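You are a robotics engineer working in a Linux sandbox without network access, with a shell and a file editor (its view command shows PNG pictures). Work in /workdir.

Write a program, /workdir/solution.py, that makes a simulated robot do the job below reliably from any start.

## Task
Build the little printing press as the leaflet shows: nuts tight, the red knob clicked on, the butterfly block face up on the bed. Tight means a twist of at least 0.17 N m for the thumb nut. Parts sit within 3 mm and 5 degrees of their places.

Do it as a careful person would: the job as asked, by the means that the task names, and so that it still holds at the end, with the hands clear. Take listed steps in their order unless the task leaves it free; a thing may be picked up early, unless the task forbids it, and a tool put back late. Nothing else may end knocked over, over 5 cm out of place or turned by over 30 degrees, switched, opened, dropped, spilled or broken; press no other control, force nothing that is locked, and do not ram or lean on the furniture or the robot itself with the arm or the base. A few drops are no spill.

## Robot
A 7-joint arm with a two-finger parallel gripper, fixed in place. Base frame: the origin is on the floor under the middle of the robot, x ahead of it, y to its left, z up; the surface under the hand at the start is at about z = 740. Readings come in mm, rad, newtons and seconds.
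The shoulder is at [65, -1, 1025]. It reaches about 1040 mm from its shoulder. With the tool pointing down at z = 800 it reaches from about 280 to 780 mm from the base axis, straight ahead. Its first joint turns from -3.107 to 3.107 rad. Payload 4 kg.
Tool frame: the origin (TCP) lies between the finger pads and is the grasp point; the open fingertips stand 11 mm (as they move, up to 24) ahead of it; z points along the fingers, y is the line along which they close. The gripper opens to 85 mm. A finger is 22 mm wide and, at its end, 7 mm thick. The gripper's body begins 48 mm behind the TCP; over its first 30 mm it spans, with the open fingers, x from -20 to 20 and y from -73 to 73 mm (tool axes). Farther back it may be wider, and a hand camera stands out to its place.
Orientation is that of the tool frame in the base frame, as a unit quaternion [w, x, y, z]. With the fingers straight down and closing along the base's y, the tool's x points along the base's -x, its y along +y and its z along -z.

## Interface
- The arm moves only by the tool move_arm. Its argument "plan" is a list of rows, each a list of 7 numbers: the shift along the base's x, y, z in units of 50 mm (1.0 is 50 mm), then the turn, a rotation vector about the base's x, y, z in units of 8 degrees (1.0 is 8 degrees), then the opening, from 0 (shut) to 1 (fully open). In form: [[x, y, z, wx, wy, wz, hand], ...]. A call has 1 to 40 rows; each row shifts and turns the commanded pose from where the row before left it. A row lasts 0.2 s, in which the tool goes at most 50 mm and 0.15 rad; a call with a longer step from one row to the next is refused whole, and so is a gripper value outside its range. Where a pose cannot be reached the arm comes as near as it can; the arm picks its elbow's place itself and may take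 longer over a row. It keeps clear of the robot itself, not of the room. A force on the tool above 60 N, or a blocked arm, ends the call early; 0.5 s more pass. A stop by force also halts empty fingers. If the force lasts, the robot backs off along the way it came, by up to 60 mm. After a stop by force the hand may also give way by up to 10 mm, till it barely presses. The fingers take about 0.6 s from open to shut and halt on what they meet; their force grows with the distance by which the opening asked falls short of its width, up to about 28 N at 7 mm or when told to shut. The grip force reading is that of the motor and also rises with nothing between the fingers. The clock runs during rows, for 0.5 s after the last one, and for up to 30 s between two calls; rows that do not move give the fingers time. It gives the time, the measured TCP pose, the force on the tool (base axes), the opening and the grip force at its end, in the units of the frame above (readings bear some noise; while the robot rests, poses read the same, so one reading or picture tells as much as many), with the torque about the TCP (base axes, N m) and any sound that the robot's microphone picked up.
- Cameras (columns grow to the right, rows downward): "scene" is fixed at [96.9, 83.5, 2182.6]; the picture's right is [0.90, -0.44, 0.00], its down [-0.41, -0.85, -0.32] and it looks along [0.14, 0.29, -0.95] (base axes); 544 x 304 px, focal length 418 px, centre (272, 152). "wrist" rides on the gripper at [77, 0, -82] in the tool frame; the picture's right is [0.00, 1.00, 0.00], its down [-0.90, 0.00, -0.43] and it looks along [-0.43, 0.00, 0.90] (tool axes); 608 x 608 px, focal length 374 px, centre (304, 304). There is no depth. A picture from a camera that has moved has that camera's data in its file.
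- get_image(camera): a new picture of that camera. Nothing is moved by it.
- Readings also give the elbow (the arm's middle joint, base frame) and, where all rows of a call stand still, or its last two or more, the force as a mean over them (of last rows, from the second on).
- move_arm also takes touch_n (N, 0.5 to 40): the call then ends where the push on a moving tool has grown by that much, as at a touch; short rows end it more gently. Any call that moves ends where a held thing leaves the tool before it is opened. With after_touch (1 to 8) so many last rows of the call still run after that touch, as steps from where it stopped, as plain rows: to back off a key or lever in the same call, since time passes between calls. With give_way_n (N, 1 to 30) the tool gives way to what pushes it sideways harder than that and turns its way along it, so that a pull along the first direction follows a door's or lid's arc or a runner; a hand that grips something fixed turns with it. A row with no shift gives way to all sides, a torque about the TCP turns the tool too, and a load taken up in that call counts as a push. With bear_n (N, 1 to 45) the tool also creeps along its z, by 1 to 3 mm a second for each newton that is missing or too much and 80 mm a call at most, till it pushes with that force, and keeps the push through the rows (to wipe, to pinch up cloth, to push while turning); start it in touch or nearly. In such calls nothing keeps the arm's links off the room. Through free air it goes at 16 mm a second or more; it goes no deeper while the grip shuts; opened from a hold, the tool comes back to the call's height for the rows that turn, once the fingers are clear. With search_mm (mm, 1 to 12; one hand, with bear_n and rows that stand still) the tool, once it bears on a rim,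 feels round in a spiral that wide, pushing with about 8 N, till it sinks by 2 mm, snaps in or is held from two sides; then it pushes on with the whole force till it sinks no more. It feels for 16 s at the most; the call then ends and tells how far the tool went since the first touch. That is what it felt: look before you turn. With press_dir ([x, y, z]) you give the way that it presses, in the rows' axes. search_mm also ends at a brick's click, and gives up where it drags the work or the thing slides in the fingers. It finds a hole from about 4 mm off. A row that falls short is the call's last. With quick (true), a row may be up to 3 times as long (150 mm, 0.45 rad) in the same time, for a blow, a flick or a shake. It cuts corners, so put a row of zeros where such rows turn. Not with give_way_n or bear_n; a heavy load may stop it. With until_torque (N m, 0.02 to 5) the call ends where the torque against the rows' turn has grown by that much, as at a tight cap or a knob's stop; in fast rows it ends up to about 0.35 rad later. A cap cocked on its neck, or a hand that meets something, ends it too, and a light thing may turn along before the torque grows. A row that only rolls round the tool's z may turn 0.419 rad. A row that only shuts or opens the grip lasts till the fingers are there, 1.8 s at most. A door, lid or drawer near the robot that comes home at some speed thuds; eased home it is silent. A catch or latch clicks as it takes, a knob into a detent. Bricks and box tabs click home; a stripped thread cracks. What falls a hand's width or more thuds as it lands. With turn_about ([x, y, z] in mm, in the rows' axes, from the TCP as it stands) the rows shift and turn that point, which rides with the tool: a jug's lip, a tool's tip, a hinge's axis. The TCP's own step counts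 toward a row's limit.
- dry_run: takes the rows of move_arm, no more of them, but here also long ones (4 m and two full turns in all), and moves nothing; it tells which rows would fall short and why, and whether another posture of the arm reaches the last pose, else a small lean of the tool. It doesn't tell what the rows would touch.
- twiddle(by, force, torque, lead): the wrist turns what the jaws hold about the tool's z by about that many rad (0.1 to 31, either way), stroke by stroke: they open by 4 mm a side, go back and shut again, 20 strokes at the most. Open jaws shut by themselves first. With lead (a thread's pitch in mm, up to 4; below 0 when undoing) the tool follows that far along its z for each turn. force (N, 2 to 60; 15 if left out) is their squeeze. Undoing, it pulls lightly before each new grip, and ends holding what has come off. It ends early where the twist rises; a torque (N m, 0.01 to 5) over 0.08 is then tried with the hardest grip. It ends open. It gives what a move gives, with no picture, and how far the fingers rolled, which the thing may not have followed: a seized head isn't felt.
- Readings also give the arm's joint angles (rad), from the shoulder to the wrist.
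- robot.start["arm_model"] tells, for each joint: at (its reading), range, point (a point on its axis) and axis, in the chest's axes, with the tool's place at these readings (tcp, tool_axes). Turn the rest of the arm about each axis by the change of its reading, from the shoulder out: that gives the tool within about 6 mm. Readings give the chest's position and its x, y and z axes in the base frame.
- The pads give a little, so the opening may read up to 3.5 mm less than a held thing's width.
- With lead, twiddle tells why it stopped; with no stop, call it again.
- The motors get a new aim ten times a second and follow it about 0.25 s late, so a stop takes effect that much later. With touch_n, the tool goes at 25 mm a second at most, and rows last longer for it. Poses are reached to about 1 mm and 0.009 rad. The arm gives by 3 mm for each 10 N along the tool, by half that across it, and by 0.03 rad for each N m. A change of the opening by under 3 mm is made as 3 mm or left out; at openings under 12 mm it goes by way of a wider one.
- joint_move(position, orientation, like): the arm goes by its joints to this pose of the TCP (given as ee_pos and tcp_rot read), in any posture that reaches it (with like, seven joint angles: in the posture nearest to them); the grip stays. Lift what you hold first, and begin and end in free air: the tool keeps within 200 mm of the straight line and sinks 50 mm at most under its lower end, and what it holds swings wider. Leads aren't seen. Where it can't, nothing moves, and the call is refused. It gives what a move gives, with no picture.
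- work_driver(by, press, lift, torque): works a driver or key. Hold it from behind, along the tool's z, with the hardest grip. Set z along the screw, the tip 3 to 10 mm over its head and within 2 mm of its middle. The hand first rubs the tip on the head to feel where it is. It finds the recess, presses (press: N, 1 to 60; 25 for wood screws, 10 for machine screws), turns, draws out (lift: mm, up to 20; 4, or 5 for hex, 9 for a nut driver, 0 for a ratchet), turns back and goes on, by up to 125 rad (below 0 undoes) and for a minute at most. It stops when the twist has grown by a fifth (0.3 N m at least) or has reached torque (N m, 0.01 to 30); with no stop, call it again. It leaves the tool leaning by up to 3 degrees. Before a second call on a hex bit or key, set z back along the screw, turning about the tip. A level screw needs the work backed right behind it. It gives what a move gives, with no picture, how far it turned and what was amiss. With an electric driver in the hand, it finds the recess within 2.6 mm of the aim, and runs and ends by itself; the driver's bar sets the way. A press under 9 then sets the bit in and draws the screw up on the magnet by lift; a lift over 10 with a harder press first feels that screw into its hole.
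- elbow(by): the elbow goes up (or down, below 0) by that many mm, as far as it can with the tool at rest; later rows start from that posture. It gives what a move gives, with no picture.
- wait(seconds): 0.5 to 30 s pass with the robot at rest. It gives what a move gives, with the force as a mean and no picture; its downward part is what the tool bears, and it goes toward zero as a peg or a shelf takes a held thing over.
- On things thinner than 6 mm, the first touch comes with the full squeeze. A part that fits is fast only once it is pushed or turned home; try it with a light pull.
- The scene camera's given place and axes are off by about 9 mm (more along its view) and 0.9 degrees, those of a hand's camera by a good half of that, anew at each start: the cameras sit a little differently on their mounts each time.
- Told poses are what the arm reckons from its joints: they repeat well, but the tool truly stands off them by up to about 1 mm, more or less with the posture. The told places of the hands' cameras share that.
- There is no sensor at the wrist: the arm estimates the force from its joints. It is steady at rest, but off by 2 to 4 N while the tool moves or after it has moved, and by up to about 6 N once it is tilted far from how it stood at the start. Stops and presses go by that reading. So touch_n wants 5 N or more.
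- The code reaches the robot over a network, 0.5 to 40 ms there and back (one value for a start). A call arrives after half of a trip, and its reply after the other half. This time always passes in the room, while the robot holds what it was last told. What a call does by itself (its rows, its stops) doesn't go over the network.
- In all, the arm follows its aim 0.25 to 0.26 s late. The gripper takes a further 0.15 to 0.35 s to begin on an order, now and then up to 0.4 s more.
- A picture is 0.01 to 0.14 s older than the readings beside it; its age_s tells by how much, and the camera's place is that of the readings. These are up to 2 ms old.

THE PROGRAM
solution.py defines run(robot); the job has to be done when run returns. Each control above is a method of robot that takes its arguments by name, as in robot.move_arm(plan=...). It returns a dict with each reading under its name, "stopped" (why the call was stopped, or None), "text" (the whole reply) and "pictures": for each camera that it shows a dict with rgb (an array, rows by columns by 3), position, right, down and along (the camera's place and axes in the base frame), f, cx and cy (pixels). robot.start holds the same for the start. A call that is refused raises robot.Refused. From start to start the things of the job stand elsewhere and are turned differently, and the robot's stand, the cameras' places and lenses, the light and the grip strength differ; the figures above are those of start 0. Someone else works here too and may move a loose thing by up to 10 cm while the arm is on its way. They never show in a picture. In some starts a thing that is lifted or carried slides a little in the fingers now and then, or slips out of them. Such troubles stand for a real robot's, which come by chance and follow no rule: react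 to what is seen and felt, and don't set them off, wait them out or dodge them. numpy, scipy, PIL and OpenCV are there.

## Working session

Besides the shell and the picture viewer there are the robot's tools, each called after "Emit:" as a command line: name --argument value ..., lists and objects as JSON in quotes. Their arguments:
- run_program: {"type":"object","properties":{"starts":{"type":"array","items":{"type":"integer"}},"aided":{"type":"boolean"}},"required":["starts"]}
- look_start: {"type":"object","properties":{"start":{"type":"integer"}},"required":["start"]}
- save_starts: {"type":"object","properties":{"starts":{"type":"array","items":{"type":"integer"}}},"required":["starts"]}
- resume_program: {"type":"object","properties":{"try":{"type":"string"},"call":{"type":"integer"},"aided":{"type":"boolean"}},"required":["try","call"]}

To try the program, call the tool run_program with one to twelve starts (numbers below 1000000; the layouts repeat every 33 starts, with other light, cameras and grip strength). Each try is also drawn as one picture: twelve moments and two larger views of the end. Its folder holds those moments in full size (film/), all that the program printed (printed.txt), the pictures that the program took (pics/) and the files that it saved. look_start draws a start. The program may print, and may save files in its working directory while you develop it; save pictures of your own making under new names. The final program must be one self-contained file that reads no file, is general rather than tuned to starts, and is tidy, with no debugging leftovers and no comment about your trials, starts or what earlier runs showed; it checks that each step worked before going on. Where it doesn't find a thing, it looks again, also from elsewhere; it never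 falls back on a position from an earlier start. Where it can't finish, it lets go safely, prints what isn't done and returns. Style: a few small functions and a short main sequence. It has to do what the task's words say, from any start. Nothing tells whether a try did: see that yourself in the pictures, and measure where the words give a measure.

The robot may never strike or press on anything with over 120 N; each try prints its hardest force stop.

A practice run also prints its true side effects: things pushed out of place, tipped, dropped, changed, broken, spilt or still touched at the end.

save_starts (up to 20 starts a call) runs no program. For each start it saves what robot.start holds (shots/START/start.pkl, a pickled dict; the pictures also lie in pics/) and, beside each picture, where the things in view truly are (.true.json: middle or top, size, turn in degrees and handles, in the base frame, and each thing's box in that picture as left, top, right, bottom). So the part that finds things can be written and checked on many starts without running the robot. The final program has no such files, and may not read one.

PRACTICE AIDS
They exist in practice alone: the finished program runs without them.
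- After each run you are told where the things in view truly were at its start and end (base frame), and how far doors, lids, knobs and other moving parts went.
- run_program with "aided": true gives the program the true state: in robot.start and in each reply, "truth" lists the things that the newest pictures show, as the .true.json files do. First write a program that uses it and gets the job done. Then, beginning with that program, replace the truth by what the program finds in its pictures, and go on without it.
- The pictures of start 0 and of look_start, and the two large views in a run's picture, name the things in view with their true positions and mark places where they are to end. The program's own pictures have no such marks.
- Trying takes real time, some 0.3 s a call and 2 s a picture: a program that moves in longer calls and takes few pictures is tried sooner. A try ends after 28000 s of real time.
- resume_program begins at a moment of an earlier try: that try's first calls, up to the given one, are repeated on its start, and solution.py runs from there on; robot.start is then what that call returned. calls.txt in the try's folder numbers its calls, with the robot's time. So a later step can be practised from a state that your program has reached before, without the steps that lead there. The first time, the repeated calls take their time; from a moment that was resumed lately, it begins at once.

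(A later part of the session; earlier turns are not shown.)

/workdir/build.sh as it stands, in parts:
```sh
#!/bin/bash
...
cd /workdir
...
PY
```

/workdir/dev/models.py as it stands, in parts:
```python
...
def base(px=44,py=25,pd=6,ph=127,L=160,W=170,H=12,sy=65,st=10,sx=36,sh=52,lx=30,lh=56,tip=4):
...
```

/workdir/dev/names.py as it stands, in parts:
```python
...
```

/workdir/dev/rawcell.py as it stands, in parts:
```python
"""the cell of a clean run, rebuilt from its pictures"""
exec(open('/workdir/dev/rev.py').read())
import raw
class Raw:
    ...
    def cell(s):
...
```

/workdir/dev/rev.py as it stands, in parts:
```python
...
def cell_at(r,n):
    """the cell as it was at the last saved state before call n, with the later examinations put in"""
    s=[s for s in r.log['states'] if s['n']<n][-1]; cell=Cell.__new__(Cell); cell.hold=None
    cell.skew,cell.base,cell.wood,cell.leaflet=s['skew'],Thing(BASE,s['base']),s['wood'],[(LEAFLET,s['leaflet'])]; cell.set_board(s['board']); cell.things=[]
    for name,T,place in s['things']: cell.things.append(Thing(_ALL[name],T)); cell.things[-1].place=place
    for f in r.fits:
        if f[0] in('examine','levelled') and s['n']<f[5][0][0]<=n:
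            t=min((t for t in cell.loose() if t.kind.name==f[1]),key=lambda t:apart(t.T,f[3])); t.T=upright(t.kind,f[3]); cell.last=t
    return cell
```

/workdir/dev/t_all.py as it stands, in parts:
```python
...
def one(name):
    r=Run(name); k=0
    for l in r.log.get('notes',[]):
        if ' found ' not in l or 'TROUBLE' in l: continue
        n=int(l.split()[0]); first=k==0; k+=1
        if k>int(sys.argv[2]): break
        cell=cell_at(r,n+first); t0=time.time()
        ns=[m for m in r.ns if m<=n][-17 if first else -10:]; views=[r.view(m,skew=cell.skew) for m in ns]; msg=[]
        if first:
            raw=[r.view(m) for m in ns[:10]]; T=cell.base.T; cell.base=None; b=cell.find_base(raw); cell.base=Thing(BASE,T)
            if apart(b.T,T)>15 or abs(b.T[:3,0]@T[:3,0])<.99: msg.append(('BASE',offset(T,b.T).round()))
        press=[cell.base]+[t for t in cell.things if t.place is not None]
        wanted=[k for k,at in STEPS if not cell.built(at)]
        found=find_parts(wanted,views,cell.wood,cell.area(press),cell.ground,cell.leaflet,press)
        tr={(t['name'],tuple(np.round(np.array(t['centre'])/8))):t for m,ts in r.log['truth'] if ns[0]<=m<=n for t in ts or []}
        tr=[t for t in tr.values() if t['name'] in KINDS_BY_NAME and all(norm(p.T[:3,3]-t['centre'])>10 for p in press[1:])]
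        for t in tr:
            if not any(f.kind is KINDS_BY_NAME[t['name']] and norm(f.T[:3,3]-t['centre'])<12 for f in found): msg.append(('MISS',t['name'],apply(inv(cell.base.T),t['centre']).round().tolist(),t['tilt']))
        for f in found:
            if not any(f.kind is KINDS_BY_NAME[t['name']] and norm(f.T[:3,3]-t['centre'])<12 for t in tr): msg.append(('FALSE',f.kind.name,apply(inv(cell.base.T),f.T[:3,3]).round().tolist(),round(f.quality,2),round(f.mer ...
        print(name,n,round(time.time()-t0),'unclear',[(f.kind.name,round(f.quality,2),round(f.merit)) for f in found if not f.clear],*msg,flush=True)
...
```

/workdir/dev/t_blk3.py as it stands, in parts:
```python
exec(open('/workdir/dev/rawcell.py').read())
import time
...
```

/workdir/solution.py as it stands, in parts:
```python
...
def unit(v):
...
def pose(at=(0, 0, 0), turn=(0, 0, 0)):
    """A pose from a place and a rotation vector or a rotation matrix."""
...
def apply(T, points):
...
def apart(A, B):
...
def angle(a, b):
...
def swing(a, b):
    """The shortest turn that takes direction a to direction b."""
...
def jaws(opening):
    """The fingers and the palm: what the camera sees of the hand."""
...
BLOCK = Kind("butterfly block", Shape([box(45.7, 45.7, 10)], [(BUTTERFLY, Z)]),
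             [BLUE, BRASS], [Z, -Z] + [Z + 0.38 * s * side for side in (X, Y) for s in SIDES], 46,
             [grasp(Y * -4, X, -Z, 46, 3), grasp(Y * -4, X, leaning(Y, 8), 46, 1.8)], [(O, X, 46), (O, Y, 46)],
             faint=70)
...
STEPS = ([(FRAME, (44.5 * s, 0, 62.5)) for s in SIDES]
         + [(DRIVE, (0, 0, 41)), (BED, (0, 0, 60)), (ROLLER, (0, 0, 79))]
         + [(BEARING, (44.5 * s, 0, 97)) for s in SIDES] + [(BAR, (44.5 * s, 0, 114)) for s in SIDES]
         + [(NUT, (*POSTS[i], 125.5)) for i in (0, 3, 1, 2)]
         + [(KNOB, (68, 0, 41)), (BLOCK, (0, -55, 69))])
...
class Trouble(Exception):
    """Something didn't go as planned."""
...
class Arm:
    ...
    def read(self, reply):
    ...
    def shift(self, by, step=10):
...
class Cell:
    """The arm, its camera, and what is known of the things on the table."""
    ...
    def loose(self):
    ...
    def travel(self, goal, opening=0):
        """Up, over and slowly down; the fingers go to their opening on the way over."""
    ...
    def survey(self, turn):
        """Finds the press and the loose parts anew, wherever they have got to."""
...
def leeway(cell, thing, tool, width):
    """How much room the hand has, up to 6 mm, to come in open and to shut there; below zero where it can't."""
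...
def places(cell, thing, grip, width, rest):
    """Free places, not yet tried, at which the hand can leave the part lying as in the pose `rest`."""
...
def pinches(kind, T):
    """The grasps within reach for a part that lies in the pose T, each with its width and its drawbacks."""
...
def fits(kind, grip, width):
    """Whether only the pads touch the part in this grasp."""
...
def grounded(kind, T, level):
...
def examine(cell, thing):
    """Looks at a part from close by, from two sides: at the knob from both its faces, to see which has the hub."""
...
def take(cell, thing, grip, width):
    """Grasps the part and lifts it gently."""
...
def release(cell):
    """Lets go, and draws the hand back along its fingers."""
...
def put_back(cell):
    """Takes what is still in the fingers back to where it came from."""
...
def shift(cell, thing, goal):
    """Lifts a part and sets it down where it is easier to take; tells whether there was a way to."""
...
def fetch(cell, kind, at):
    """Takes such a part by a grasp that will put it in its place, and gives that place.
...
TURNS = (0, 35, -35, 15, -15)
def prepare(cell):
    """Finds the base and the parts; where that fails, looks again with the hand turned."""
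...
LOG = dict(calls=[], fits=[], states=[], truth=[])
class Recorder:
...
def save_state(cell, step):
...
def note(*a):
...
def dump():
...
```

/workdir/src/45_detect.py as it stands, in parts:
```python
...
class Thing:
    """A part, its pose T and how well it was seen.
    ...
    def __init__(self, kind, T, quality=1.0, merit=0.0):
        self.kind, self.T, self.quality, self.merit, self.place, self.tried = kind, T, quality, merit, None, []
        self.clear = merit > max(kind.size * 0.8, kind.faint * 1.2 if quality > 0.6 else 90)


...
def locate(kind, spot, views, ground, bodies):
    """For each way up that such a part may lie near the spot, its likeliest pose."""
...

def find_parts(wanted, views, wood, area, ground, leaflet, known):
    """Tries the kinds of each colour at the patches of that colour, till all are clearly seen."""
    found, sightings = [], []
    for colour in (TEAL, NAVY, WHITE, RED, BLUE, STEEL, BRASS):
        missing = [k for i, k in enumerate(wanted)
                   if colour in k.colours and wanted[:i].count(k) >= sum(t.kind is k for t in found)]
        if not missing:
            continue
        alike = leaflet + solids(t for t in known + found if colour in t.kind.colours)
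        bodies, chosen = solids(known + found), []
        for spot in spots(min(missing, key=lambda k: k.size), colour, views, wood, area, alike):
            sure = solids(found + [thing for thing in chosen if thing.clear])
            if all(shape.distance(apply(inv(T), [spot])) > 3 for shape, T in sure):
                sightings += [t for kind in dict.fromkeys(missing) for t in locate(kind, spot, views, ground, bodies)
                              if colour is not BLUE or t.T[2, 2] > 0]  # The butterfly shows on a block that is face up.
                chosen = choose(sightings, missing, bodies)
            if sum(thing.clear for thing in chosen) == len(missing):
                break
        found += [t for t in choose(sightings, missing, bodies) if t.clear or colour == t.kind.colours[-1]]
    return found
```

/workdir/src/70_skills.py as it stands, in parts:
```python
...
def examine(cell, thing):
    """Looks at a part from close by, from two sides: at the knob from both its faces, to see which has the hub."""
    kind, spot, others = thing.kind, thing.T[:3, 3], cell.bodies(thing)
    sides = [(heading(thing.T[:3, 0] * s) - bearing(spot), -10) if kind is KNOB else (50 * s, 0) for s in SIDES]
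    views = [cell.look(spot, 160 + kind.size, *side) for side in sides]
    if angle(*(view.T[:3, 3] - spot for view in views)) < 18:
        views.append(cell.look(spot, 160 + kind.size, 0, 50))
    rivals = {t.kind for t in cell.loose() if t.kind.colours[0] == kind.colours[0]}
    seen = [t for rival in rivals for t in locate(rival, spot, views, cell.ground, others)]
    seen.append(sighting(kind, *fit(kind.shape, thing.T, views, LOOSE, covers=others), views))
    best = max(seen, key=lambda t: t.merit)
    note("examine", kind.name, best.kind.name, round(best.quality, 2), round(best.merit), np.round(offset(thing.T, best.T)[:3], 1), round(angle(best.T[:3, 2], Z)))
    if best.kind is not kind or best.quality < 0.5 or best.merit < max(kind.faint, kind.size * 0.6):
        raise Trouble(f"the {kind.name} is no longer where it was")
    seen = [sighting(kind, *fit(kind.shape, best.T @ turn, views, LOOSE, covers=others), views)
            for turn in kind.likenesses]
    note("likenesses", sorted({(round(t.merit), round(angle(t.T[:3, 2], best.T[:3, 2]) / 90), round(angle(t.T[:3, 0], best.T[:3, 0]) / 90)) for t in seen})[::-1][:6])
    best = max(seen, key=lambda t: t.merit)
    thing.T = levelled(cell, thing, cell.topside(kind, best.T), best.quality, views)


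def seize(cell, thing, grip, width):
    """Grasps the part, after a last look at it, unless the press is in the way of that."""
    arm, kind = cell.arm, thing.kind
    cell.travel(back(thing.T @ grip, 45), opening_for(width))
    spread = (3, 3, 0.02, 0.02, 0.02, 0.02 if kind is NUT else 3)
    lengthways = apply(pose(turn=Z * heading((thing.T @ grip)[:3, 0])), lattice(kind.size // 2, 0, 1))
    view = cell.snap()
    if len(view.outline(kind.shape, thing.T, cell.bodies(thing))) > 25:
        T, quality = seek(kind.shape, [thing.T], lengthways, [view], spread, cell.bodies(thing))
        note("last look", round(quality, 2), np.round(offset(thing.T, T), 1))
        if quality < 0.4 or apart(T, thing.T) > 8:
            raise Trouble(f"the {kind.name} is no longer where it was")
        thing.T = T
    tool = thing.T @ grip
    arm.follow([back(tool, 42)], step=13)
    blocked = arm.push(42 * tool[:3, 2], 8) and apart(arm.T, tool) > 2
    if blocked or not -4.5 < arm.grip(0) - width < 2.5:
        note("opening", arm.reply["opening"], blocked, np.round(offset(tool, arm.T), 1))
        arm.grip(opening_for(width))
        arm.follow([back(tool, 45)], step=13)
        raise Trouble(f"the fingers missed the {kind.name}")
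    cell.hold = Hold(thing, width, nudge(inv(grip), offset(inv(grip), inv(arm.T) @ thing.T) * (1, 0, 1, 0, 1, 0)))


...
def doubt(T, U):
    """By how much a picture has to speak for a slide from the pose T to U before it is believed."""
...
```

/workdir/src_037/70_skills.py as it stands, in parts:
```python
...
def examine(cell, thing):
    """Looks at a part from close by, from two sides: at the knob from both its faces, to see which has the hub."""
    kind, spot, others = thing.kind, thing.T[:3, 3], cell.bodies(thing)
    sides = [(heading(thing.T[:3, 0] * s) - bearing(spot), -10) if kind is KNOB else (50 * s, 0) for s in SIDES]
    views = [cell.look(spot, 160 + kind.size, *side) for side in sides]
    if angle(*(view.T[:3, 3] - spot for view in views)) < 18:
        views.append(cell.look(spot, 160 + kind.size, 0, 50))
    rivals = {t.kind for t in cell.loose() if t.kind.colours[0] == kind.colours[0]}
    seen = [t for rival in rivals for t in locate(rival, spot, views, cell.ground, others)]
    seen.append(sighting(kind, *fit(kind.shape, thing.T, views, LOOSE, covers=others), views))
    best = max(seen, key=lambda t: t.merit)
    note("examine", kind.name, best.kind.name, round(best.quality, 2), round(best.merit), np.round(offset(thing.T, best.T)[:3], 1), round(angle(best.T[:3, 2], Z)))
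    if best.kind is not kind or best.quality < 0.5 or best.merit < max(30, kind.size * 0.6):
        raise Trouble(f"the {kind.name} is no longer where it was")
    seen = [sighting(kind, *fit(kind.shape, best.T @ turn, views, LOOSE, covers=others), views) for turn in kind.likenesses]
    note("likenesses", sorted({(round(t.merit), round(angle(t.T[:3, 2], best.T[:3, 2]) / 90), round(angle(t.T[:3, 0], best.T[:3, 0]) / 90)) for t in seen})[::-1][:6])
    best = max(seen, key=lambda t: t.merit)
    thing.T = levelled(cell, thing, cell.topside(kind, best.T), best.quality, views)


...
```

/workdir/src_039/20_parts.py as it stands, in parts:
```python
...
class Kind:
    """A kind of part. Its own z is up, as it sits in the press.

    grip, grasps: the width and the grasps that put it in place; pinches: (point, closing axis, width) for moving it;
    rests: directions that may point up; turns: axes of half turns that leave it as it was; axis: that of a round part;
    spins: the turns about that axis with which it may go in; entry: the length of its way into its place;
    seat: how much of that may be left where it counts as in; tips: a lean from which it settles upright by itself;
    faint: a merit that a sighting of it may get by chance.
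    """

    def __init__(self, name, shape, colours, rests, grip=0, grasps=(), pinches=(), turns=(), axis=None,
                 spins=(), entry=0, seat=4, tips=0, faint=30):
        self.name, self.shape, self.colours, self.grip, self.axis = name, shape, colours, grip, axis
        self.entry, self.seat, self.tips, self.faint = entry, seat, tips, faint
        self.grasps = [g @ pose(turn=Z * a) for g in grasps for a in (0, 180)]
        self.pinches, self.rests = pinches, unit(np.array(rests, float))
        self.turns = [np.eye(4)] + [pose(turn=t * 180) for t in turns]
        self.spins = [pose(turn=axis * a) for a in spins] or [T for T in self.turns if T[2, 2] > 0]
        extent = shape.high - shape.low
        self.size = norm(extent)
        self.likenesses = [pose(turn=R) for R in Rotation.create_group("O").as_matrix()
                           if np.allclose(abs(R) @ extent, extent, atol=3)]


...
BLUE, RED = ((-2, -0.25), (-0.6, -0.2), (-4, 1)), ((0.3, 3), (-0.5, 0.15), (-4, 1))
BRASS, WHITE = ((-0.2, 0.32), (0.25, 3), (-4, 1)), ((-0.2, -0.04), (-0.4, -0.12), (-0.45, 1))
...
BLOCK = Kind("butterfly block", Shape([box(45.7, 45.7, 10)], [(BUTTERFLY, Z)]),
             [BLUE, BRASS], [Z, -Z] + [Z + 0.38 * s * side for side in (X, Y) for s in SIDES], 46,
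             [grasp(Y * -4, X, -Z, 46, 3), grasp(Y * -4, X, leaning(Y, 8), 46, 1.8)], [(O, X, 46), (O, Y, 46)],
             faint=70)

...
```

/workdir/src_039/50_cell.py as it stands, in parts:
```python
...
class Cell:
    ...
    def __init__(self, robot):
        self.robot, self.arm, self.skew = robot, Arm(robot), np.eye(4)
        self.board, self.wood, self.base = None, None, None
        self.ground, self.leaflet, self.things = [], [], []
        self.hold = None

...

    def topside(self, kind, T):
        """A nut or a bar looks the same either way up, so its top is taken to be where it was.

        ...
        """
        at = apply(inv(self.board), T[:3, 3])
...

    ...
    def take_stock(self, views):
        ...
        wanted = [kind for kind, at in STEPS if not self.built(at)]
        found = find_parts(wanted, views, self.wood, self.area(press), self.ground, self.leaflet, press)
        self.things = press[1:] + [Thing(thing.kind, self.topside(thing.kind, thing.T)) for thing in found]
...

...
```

```bash
cd /workdir && python - <<'E'
def sub(f,a,b,n=1):
    s=open(f).read(); assert s.count(a)==n,(f,a,s.count(a)); open(f,'w').write(s.replace(a,b))
sub('src/20_parts.py','    faint: a merit that a sighting of it may get by chance.\n','    sure: the merit from which a good sighting of it is beyond doubt.\n')
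sub('src/20_parts.py','tips=0, faint=30):','tips=0, sure=35):')
sub('src/20_parts.py','self.entry, self.seat, self.tips, self.faint = entry, seat, tips, faint','self.entry, self.seat, self.tips, self.sure = entry, seat, tips, sure')
sub('src/20_parts.py','[BLUE, BRASS], [Z, -Z] + [','[BLUE, BRASS], [Z, -Z, X] + [')
sub('src/20_parts.py','             faint=70)','             sure=85)')
sub('src/45_detect.py','kind.faint * 1.2 if quality > 0.6 else 90)','kind.sure if quality > 0.6 else 90)')
sub('src/70_skills.py','best.merit < max(kind.faint, kind.size * 0.6)','best.merit < max(30, kind.size * 0.6)')
sub('src/45_detect.py','''                sightings += [t for kind in dict.fromkeys(missing) for t in locate(kind, spot, views, ground, bodies)
                              if colour is not BLUE or t.T[2, 2] > 0]  # The butterfly shows on a block that is face up.
''','''                seen = [t for kind in dict.fromkeys(missing) for t in locate(kind, spot, views, ground, bodies)]
                sightings += [weighed(t, blanks) for t in seen if colour is not BLUE or t.T[2, 2] > 0.5]
''')
sub('src/45_detect.py','''def find_parts(wanted, views, wood, area, ground, leaflet, known):
    """Tries the kinds of each colour at the patches of that colour, till all are clearly seen."""
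''','''def weighed(thing, blanks):
    """The sighting, with less merit for each time that a part was sought there in vain."""
    return Thing(thing.kind, thing.T, thing.quality, thing.merit * 0.6 ** sum(apart(thing.T, T) < 25 for T in blanks))


def find_parts(wanted, views, wood, area, ground, leaflet, known, blanks):
    """Tries the kinds of each colour at the patches of that colour, till all are clearly seen.

    Blue is the butterfly, so it speaks only for a block that lies face up.
    """
''')
sub('src/50_cell.py','''        self.ground, self.leaflet, self.things = [], [], []
''','''        self.ground, self.leaflet, self.things, self.blanks = [], [], [], []
''')
sub('src/50_cell.py','self.ground, self.leaflet, press)','self.ground, self.leaflet, press, self.blanks)')
sub('src/50_cell.py','''    def topside(self, kind, T):''','''    def miss(self, thing):
        """Notes that the part was sought in vain where it had been seen."""
        self.blanks.append(thing.T)
        raise Trouble(f"the {thing.kind.name} isn't where it was seen")

    def topside(self, kind, T):''')
sub('src/70_skills.py','''raise Trouble(f"the {kind.name} is no longer where it was")''','cell.miss(thing)',2)
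sub('src/70_skills.py','''raise Trouble(f"the fingers missed the {kind.name}")''','cell.miss(thing)')
for f in ('dev/rev.py','dev/rawcell.py'):
    s=open(f).read().replace('cell.hold=None','cell.hold=None; cell.blanks=[]'); open(f,'w').write(s)
s=open('dev/t_all.py').read().replace('cell.leaflet,press)','cell.leaflet,press,[])'); open('dev/t_all.py','w').write(s)
E
./final.sh && python dev/names.py solution.py; awk 'length>120' solution.py; time OMP_NUM_THREADS=1 timeout 570 python dev/t_all.py 042_start35[0256] 9 | cut -c1-260
```

```text
042_start350 37 36 unclear []
042_start352 37 41 unclear []
042_start350 71 30 unclear [('thumb nut', 0.6, 45)]
042_start352 96 25 unclear []
042_start352 170 23 unclear []
042_start350 106 25 unclear []
042_start352 270 28 unclear []
042_start350 161 28 unclear []
042_start352 350 21 unclear []
042_start350 196 39 unclear [('thumb nut', 0.5, 21)]
042_start352 437 29 unclear []
042_start352 555 12 unclear []
042_start350 291 26 unclear []
042_start352 642 13 unclear []
042_start352 705 15 unclear []
042_start350 325 29 unclear []
042_start350 406 19 unclear []
042_start355 37 33 unclear []
042_start350 542 30 unclear [('thumb nut', 0.57, 39)]
042_start355 72 26 unclear []
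042_start355 128 25 unclear []
042_start356 37 39 unclear []
042_start355 208 33 unclear []
042_start356 93 36 unclear []
042_start355 315 26 unclear []
042_start356 148 32 unclear []
042_start355 354 23 unclear []
042_start355 469 18 unclear []
042_start356 203 30 unclear [('knob', 0.59, 72), ('bearing block', 0.59, 48), ('thumb nut', 0.54, 29)]
042_start355 534 12 unclear []
042_start355 621 6 unclear []
042_start356 238 29 unclear []
042_start356 319 19 unclear []
042_start356 406 20 unclear []
042_start356 545 20 unclear []
042_start356 611 17 unclear []
real	8m26.030s
user	14m57.911s
sys	0m1.429s
```

```bash
cd /workdir && cat > dev/m_flip.py <<'E'


# practice only: tips the block over, and has the program turn it back
def tip(cell, thing, rng):
    for grip, width, cost in sorted(pinches(BLOCK, thing.T), key=lambda p: p[2]):
        tool = thing.T @ grip
        if not (39 < angle(tool[:3, 2], -Z) < 51 and fits(BLOCK, grip, width) and leeway(cell, thing, tool, width) > 0
                and apply(tool, jaws(width).corners)[:, 2].min() > 750):
            continue
        turn = unit(swing(tool[:3, 2], -Z)) * (angle(tool[:3, 2], -Z) + 62)
        rest = grounded(BLOCK, pose(turn=turn) @ pose(turn=thing.T[:3, :3]), 14)
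        found = list(islice(places(cell, thing, grip, width, rest), 8))
        if found:
            T = found[rng.integers(len(found))]
            take(cell, thing, grip, width)
            cell.travel(T @ grip)
            release(cell)
            return True
    return False


def run(robot):
    robot = Recorder(robot)
    rng, cell, (kind, at) = np.random.default_rng(1), Cell(robot), STEPS[-1]
    try:
        prepare(cell)
        for i in range(3):
            for turn in (None, *TURNS):
                save_state(cell, 0)
                try:
                    if turn is not None:
                        put_back(cell)
                        cell.survey(turn)
                    thing = next(t for t in cell.loose() if t.kind is BLOCK)
                    examine(cell, thing)
                    if thing.T[2, 2] > 0.9 and not tip(cell, thing, rng):
                        shift(cell, thing, cell.base.T @ pose(at))
                        raise Trouble("not tipped")
                    break
                except (Trouble, StopIteration) as t:
                    note("harness", t)
            note("TIPPED")
            for turn in (*TURNS, *TURNS):
                save_state(cell, 0)
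                try:
                    put_back(cell)
                    cell.survey(turn)
                    fetch(cell, kind, at)
                    put_back(cell)
                    note("RIGHTED")
                    break
                except Trouble as t:
                    note("TROUBLE", t)
    except Exception:
        note(_tb.format_exc()); print(_tb.format_exc()[-300:])
    print(sum("RIGHTED" in n for n in LOG["notes"]), "righted", sum("TROUBLE" in n for n in LOG["notes"]), "troubles")
    dump()
E
./build.sh dev/m_flip.py && python dev/names.py solution.py | tr '\n' ' '
```

```text
unused STATE unused LAST unused load_state unused __getattr__ 
```

Emit:
run_program --starts '[357,358,359,360,361]' --aided true

```text
start 357: the program ran to its end; ended at 2283 s after 1007 calls; force stops 0; side effects: none; picture: runs/043_start357/film.png
truly, at the start (base frame, mm): press base middle [542.0, 239.0, 813.0], turned -46.0 degrees; side frame middle [474.0, 393.0, 795.0], turned -6.0 degrees; bearing block middle [345.0, 430.0, 760.0], turned -102.0 degrees; bridge bar middle [335.0, 611.0, 747.0], turned 143.0 degrees; side frame middle [849.0, 48.0, 795.0], turned -71.0 degrees; bearing block middle [692.0, 145.0, 760.0], turned 113.0 degrees; bridge bar middle [628.0, -138.0, 752.0], turned -117.0 degrees; drive roller middle [604.0, 11.0, 774.0], turned -136.0 degrees; top roller middle [279.0, 345.0, 774.0], turned -136.0 degrees; press bed middle [383.0, 273.0, 753.0], turned -44.0 degrees; butterfly printing block middle [778.0, -53.0, 754.0], turned -32.0 degrees; thumb nut middle [215.0, 435.0, 755.0], turned -149.0 degrees; thumb nut middle [441.0, 504.0, 755.0], turned -90.0 degrees; thumb nut middle [628.0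, 143.0, 755.0], turned -97.0 degrees; thumb nut middle [671.0, 42.0, 755.0], turned 73.0 degrees; drive knob middle [700.0, -86.0, 781.0], turned -136.0 degrees
truly, at the end (base frame, mm): press base middle [542.0, 239.0, 813.0], turned -46.0 degrees; side frame middle [474.0, 393.0, 795.0], turned -6.0 degrees; bearing block middle [344.0, 429.0, 760.0], turned -104.0 degrees; bridge bar middle [335.0, 611.0, 747.0], turned 143.0 degrees; side frame middle [849.0, 48.0, 795.0], turned -71.0 degrees; bearing block middle [692.0, 145.0, 760.0], turned 113.0 degrees; bridge bar middle [628.0, -138.0, 752.0], turned -117.0 degrees; drive roller middle [604.0, 11.0, 774.0], turned -136.0 degrees; top roller middle [364.0, 509.0, 764.0], turned 150.0 degrees; press bed middle [383.0, 273.0, 753.0], turned -44.0 degrees; butterfly printing block middle [311.0, 490.0, 772.0], turned 48.0 degrees; thumb nut middle [215.0, 435.0, 755.0], turned -149.0 degrees; thumb nut middle [441.0, 504.0, 755.0], turned -90.0 degrees; thumb nut middle [628.0, 143.0, 755.0], turned -97.0 degrees; thumb nut middle [671.0, 42.0, 755.0], turned 73.0 degrees; drive knob middle [700.0, -86.0, 781.0], turned -136.0 degrees
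1 righted 21 troubles

start 358: the program ran to its end; ended at 795 s after 363 calls; force stops 0; side effects: none; picture: runs/043_start358/film.png
truly, at the start (base frame, mm): press base middle [284.0, 482.0, 813.0], turned -45.0 degrees; side frame middle [254.0, 661.0, 795.0], turned 10.0 degrees; bearing block middle [190.0, 738.0, 760.0], turned 108.0 degrees; bridge bar middle [152.0, 822.0, 750.0], turned -158.0 degrees; side frame middle [551.0, 213.0, 795.0], turned -27.0 degrees; bearing block middle [437.0, 434.0, 760.0], turned -129.0 degrees; bridge bar middle [619.0, 300.0, 754.0], turned 109.0 degrees; drive roller middle [348.0, 255.0, 774.0], turned -135.0 degrees; top roller middle [19.0, 584.0, 774.0], turned -136.0 degrees; press bed middle [124.0, 513.0, 753.0], turned -43.0 degrees; butterfly printing block middle [389.0, 390.0, 754.0], turned -180.0 degrees; thumb nut middle [18.0, 655.0, 755.0], turned 34.0 degrees; thumb nut middle [106.0, 687.0, 755.0], turned 57.0 degrees; thumb nut middle [514.0, 245.0, 755.0], turned 120.0 degrees; thumb nut middle [519.0, 400.0, 755.0], turned -74.0 degrees; drive knob middle [446.0, 159.0, 781.0], turned -135.0 degrees
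truly, at the end (base frame, mm): press base middle [284.0, 482.0, 813.0], turned -45.0 degrees; side frame middle [254.0, 661.0, 795.0], turned 10.0 degrees; bearing block middle [190.0, 738.0, 760.0], turned 108.0 degrees; bridge bar middle [152.0, 822.0, 750.0], turned -158.0 degrees; side frame middle [551.0, 213.0, 795.0], turned -27.0 degrees; bridge bar middle [619.0, 300.0, 754.0], turned 109.0 degrees; drive roller middle [349.0, 255.0, 774.0], turned -135.0 degrees; top roller middle [19.0, 585.0, 774.0], turned -135.0 degrees; press bed middle [124.0, 513.0, 753.0], turned -43.0 degrees; butterfly printing block middle [355.0, 354.0, 754.0], turned 170.0 degrees; thumb nut middle [18.0, 655.0, 755.0], turned 34.0 degrees; thumb nut middle [106.0, 687.0, 755.0], turned 57.0 degrees; thumb nut middle [514.0, 245.0, 755.0], turned 120.0 degrees; thumb nut middle [519.0, 400.0, 755.0], turned -74.0 degrees; drive knob middle [446.0, 159.0, 781.0], turned -135.0 degrees; press board middle [262.0, 460.0, 753.0], turned -45.0 degrees
3 righted 2 troubles

start 359: the program ran to its end; ended at 2630 s after 1127 calls; force stops 0; side effects: none; picture: runs/043_start359/film.png
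truly, at the start (base frame, mm): press base middle [326.0, 416.0, 813.0], turned -125.0 degrees; side frame middle [175.0, 638.0, 795.0], turned -118.0 degrees; bearing block middle [425.0, 571.0, 750.0], turned 67.0 degrees; bridge bar middle [66.0, 757.0, 751.0], turned 150.0 degrees; side frame middle [642.0, 249.0, 795.0], turned 98.0 degrees; bearing block middle [443.0, 233.0, 760.0], turned -50.0 degrees; bridge bar middle [464.0, 331.0, 754.0], turned -143.0 degrees; drive roller middle [384.0, 220.0, 774.0], turned -136.0 degrees; top roller middle [54.0, 549.0, 774.0], turned -136.0 degrees; press bed middle [160.0, 478.0, 753.0], turned -43.0 degrees; butterfly printing block middle [425.0, 76.0, 754.0], turned 25.0 degrees; thumb nut middle [48.0, 651.0, 755.0], turned -115.0 degrees; thumb nut middle [-25.0, 492.0, 751.0], turned 130.0 degrees; thumb nut middle [556.0, 266.0, 755.0], turned -76.0 degrees; thumb nut middle [594.0, 209.0, 755.0], turned 40.0 degrees; drive knob middle [481.0, 123.0, 781.0], turned -135.0 degrees
truly, at the end (base frame, mm): press base middle [326.0, 416.0, 813.0], turned -125.0 degrees; side frame middle [175.0, 638.0, 795.0], turned -118.0 degrees; bearing block middle [425.0, 571.0, 750.0], turned 67.0 degrees; bridge bar middle [66.0, 758.0, 751.0], turned 150.0 degrees; side frame middle [642.0, 249.0, 795.0], turned 98.0 degrees; bearing block middle [443.0, 233.0, 760.0], turned -50.0 degrees; bridge bar middle [464.0, 331.0, 754.0], turned -143.0 degrees; drive roller middle [384.0, 219.0, 774.0], turned -135.0 degrees; top roller middle [54.0, 549.0, 774.0], turned -135.0 degrees; press bed middle [160.0, 478.0, 753.0], turned -43.0 degrees; butterfly printing block middle [481.0, 403.0, 772.0], turned 107.0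 degrees; thumb nut middle [48.0, 651.0, 755.0], turned -115.0 degrees; thumb nut middle [-25.0, 492.0, 751.0], turned 130.0 degrees; thumb nut middle [556.0, 266.0, 755.0], turned -76.0 degrees; thumb nut middle [594.0, 209.0, 755.0], turned 40.0 degrees; drive knob middle [481.0, 123.0, 781.0], turned -135.0 degrees
1 righted 25 troubles

start 360: the program ran to its end; ended at 1028 s after 478 calls; force stops 0; side effects: none; picture: runs/043_start360/film.png
truly, at the start (base frame, mm): press base middle [426.0, 56.0, 813.0], turned -96.0 degrees; side frame middle [533.0, 252.0, 795.0], turned -171.0 degrees; bearing block middle [544.0, 367.0, 760.0], turned -105.0 degrees; bridge bar middle [614.0, 400.0, 754.0], turned -101.0 degrees; side frame middle [459.0, -160.0, 795.0], turned 99.0 degrees; bearing block middle [505.0, -266.0, 760.0], turned 159.0 degrees; bridge bar middle [523.0, -210.0, 754.0], turned 107.0 degrees; drive roller middle [372.0, -117.0, 774.0], turned 179.0 degrees; top roller middle [369.0, 349.0, 774.0], turned 179.0 degrees; press bed middle [395.0, 224.0, 753.0], turned -88.0 degrees; butterfly printing block middle [460.0, -94.0, 754.0], turned -135.0 degrees; thumb nut middle [375.0, 445.0, 755.0], turned -149.0 degrees; thumb nut middle [527.0, 487.0, 752.0], turned 120.0 degrees; thumb nut middle [428.0, -227.0, 755.0], turned -112.0 degrees; thumb nut middle [278.0, -283.0, 751.0], turned 83.0 degrees; drive knob middle [374.0, -254.0, 781.0], turned -180.0 degrees
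truly, at the end (base frame, mm): press base middle [426.0, 56.0, 813.0], turned -96.0 degrees; side frame middle [533.0, 252.0, 795.0], turned -171.0 degrees; bearing block middle [540.0, 345.0, 759.0], turned -96.0 degrees; bridge bar middle [614.0, 400.0, 754.0], turned -101.0 degrees; side frame middle [459.0, -160.0, 795.0], turned 99.0 degrees; bearing block middle [505.0, -266.0, 760.0], turned 159.0 degrees; bridge bar middle [523.0, -210.0, 754.0], turned 107.0 degrees; drive roller middle [372.0, -117.0, 774.0], turned -180.0 degrees; top roller middle [369.0, 349.0, 774.0], turned -180.0 degrees; press bed middle [395.0, 224.0, 753.0], turned -88.0 degrees; butterfly printing block middle [483.0, 409.0, 754.0], turned -46.0 degrees; thumb nut middle [375.0, 445.0, 755.0], turned -149.0 degrees; thumb nut middle [527.0, 487.0, 752.0], turned 120.0 degrees; thumb nut middle [428.0, -227.0, 755.0], turned -112.0 degrees; thumb nut middle [278.0, -283.0, 751.0], turned 83.0 degrees; drive knob middle [374.0, -254.0, 781.0], turned -180.0 degrees
3 righted 2 troubles

start 361: the program ran to its end; ended at 925 s after 450 calls; force stops 0; side effects: none; picture: runs/043_start361/film.png
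truly, at the start (base frame, mm): press base middle [496.0, 411.0, 813.0], turned -45.0 degrees; side frame middle [415.0, 655.0, 795.0], turned 37.0 degrees; bearing block middle [337.0, 728.0, 760.0], turned -179.0 degrees; bridge bar middle [284.0, 661.0, 754.0], turned 21.0 degrees; side frame middle [731.0, 305.0, 795.0], turned -142.0 degrees; bearing block middle [482.0, 175.0, 760.0], turned -78.0 degrees; bridge bar middle [620.0, 337.0, 754.0], turned 164.0 degrees; drive roller middle [561.0, 184.0, 774.0], turned -135.0 degrees; top roller middle [231.0, 514.0, 774.0], turned -135.0 degrees; press bed middle [337.0, 443.0, 753.0], turned -43.0 degrees; butterfly printing block middle [576.0, 62.0, 754.0], turned 67.0 degrees; thumb nut middle [213.0, 690.0, 752.0], turned -79.0 degrees; thumb nut middle [209.0, 474.0, 755.0], turned 109.0 degrees; thumb nut middle [675.0, 161.0, 755.0], turned -50.0 degrees; thumb nut middle [709.0, 248.0, 755.0], turned -1.0 degrees; drive knob middle [658.0, 88.0, 781.0], turned -135.0 degrees
truly, at the end (base frame, mm): press base middle [496.0, 411.0, 813.0], turned -45.0 degrees; side frame middle [415.0, 655.0, 795.0], turned 37.0 degrees; bridge bar middle [284.0, 661.0, 754.0], turned 21.0 degrees; side frame middle [731.0, 305.0, 795.0], turned -142.0 degrees; bearing block middle [482.0, 175.0, 760.0], turned -78.0 degrees; bridge bar middle [620.0, 337.0, 754.0], turned 164.0 degrees; drive roller middle [561.0, 184.0, 774.0], turned -135.0 degrees; top roller middle [231.0, 514.0, 774.0], turned -134.0 degrees; press bed middle [337.0, 443.0, 753.0], turned -43.0 degrees; butterfly printing block middle [228.0, 608.0, 754.0], turned -106.0 degrees; thumb nut middle [213.0, 690.0, 752.0], turned -78.0 degrees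; thumb nut middle [209.0, 474.0, 755.0], turned 109.0 degrees; thumb nut middle [675.0, 161.0, 755.0], turned -50.0 degrees; thumb nut middle [709.0, 248.0, 755.0], turned -1.0 degrees; drive knob middle [658.0, 88.0, 781.0], turned -135.0 degrees; yellow brush cloth middle [236.0, 911.0, 761.0], its own corners [[240.0, 795.0, 744.0], [253.0, 900.0, 741.0], [209.0, 1005.0, 741.0], [167.0, 824.0, 741.0]], 23% lying open
3 righted 3 troubles
```

```bash
cd /workdir; for s in 357 359; do echo == $s; grep -v "levelled\|last look\|found" runs/043_start$s/notes.txt | sed 's/butterfly block/B/g' | cut -c1-125 | head -44; done; for s in 358 360 361; do grep "TROUBLE\|harness" runs/043_start$s/notes.txt | cut -c1-100; done
```

```text
== 357
37 t75 calibration 0.75
44 t118 examine B B 0.68 208 [-0.3 -0.1 -0.7] 5
44 t118 likenesses [(207, 0, 0), (152, 2, 2), (152, 2, 1), (133, 2, 1), (132, 2, 0), (93, 0, 1)]
55 t146 harness stopped in row 5: the held thing left the tool; the commanded pose is now the measured one
83 t199 examine B B 0.62 170 [ 0.2 -0.4 -0.5] 2
83 t199 likenesses [(170, 0, 0), (113, 2, 1), (113, 2, 0), (112, 2, 2), (76, 0, 1), (72, 0, 1)]
96 t227 TIPPED
124 t293 examine B B 0.69 136 [0.3 0.1 0.4] 90
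124 t293 likenesses [(142, 0, 2), (139, 0, 1), (135, 0, 0), (131, 0, 1), (76, 2, 2), (75, 2, 0)]
124 t293 shift B 46 0 30 60
134 t314 TROUBLE stopped in row 22: the held thing left the tool; the commanded pose is now the measured one
162 t368 examine B B 0.65 201 [-0.1 -0.7 -1.3] 2
162 t368 likenesses [(201, 0, 0), (144, 2, 2), (144, 2, 1), (144, 2, 0), (89, 0, 1), (82, 0, 1)]
174 t386 held  0.65 [-0.3  0.   0. ] 0.69 [-0.9  0.7 -0.4]
178 t392 RIGHTED
186 t407 examine B B 0.66 207 [-0.8 -0.1 -0.1] 1
186 t407 likenesses [(207, 0, 0), (149, 2, 1), (149, 2, 0), (148, 2, 2), (92, 0, 1), (85, 0, 1)]
186 t407 shift B 46 0 0 0
198 t427 held SLID 0.38 [2.2 0.  0. ] 0.64 [-0.1  4.6 -1.5]
202 t433 harness not tipped
230 t484 examine B B 0.61 170 [-0.5 -0.5  0. ] 5
230 t484 likenesses [(158, 0, 0), (98, 2, 2), (98, 2, 1), (98, 2, 0), (65, 0, 1), (60, 0, 1)]
243 t509 TIPPED
271 t573 examine B B 0.26 0 [ 1.5  2.4 -0.3] 102
271 t573 TROUBLE the B isn't where it was seen
299 t638 examine B B 0.29 4 [-17.6 -18.  -23.1] 177
299 t638 TROUBLE the B isn't where it was seen
327 t704 examine B B 0.28 5 [-3.6  2.2 -1.2] 174
327 t704 TROUBLE the B isn't where it was seen
355 t768 examine B B 0.26 0 [ 1.9  1.8 -0.3] 102
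355 t768 TROUBLE the B isn't where it was seen
383 t838 examine B B 0.32 14 [-12.1  10.2  -3.1] 173
383 t838 TROUBLE the B isn't where it was seen
411 t907 examine B B 0.8 96 [-6.   1.8  8.1] 78
411 t907 likenesses [(129, 0, 1), (114, 0, 1), (113, 0, 0), (111, 0, 2), (106, 2, 2), (106, 2, 1)]
416 t919 examine top roller top roller 0.81 221 [-0.1 -0.2 -0.6] 0
416 t919 likenesses [(221, 0, 2), (221, 0, 0)]
416 t919 shift top roller 30 0 0 0
427 t944 held SLID 0.56 [ 0.8 -0.  -0. ] 0.73 [ 1.8 -1.5  0.5]
439 t961 examine B B 0.37 16 [ 5.8 -5.1 -1.7] 170
439 t961 TROUBLE the B isn't where it was seen
467 t1025 examine B B 0.39 19 [-2.6 -1.4  1.2] 179
467 t1025 TROUBLE the B isn't where it was seen
499 t1097 examine B B 0.27 3 [-1.3  1.  -5.5] 88
== 359
37 t74 calibration 0.74
45 t123 examine B B 0.62 160 [-0.   0.3 -0.2] 3
45 t123 likenesses [(160, 0, 0), (107, 2, 1), (106, 2, 2), (106, 2, 1), (106, 2, 0), (69, 0, 1)]
58 t152 TIPPED
86 t219 examine B B 0.38 11 [  1.2  22.3 -22.2] 169
86 t219 TROUBLE the B isn't where it was seen
118 t291 examine B B 0.32 13 [-17.  -20.2 -21.3] 174
118 t291 TROUBLE the B isn't where it was seen
152 t369 examine B B 0.39 15 [15.3 -9.1 15.8] 91
152 t369 TROUBLE the B isn't where it was seen
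180 t435 examine B B 0.62 83 [ 0.1  0.  -0.6] 90
180 t435 likenesses [(83, 0, 0), (65, 0, 2), (62, 0, 1), (58, 0, 1), (44, 2, 2), (44, 2, 0)]
180 t435 shift B 46 0 30 60
189 t453 TROUBLE stopped in row 4: the held thing left the tool; the commanded pose is now the measured one
220 t524 examine B B 0.31 13 [-20.6 -21.1 -19.9] 170
220 t524 TROUBLE the B isn't where it was seen
248 t591 examine B B 0.61 84 [ 0.1 -0.1  0.1] 90
248 t591 likenesses [(84, 0, 0), (64, 0, 2), (62, 0, 1), (58, 0, 1), (45, 2, 0), (44, 2, 2)]
248 t591 shift B 46 0 35 55
260 t617 held  0.53 [-0.3 -0.   0. ] 0.61 [ 0.9 -0.4  5.3]
272 t634 examine B B 0.62 164 [-1.4 -0.2 -1. ] 5
272 t634 likenesses [(164, 0, 0), (117, 2, 2), (117, 2, 1), (117, 2, 0), (116, 2, 1), (77, 0, 1)]
284 t652 held  0.64 [-1. -0. -0.] 0.66 [-0.9 -0.2 -0.3]
288 t658 RIGHTED
296 t669 examine B B 0.6 152 [0.4 0.4 0.6] 5
296 t669 likenesses [(151, 0, 0), (104, 2, 2), (104, 2, 1), (104, 2, 0), (67, 0, 1), (64, 0, 1)]
300 t678 harness the B isn't where it was seen
328 t742 examine B B 0.62 165 [-0.4 -0.4 -0.9] 3
328 t742 likenesses [(166, 0, 0), (117, 2, 2), (117, 2, 1), (117, 2, 0), (74, 0, 1), (70, 0, 1)]
341 t767 TIPPED
369 t836 examine B B 0.61 89 [-0.1  0.5  0.3] 179
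369 t836 likenesses [(89, 0, 2), (89, 0, 1), (89, 0, 0), (26, 2, 2), (26, 2, 1), (25, 2, 1)]
369 t836 shift B 46 90 35 55
381 t857 held  0.73 [-0.2 -0.   0. ] 0.73 [ 0.7 -1.2  0.2]
393 t875 examine B B 0.5 46 [ 0.1 -0.2  2. ] 89
393 t875 TROUBLE the B isn't where it was seen
421 t944 examine B B 0.29 2 [ 10.5 -10.5  -6.3] 174
421 t944 TROUBLE the B isn't where it was seen
449 t1013 examine B B 0.5 48 [0.2 0.1 0.3] 90
449 t1013 TROUBLE the B isn't where it was seen
477 t1083 examine B B 0.32 13 [  9.7 -20.   -8.1] 95
477 t1083 TROUBLE the B isn't where it was seen
505 t1152 examine B B 0.32 12 [  9.6 -19.9  -8.2] 95
505 t1152 TROUBLE the B isn't where it was seen
85 t215 TROUBLE the butterfly block isn't where it was seen
117 t284 TROUBLE the butterfly block isn't where it was seen
232 t484 harness stopped in row 16: the held thing left the tool; the commanded pose is now the meas
264 t554 harness the butterfly block isn't where it was seen
296 t629 harness the butterfly block isn't where it was seen
358 t777 TROUBLE the butterfly block isn't where it was seen
386 t848 TROUBLE the butterfly block isn't where it was seen
120 t280 TROUBLE stopped in row 10: the held thing left the tool; the commanded pose is now the meas
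188 t398 harness not tipped
350 t718 TROUBLE the butterfly block isn't where it was seen
382 t790 TROUBLE the butterfly block can't be taken
```

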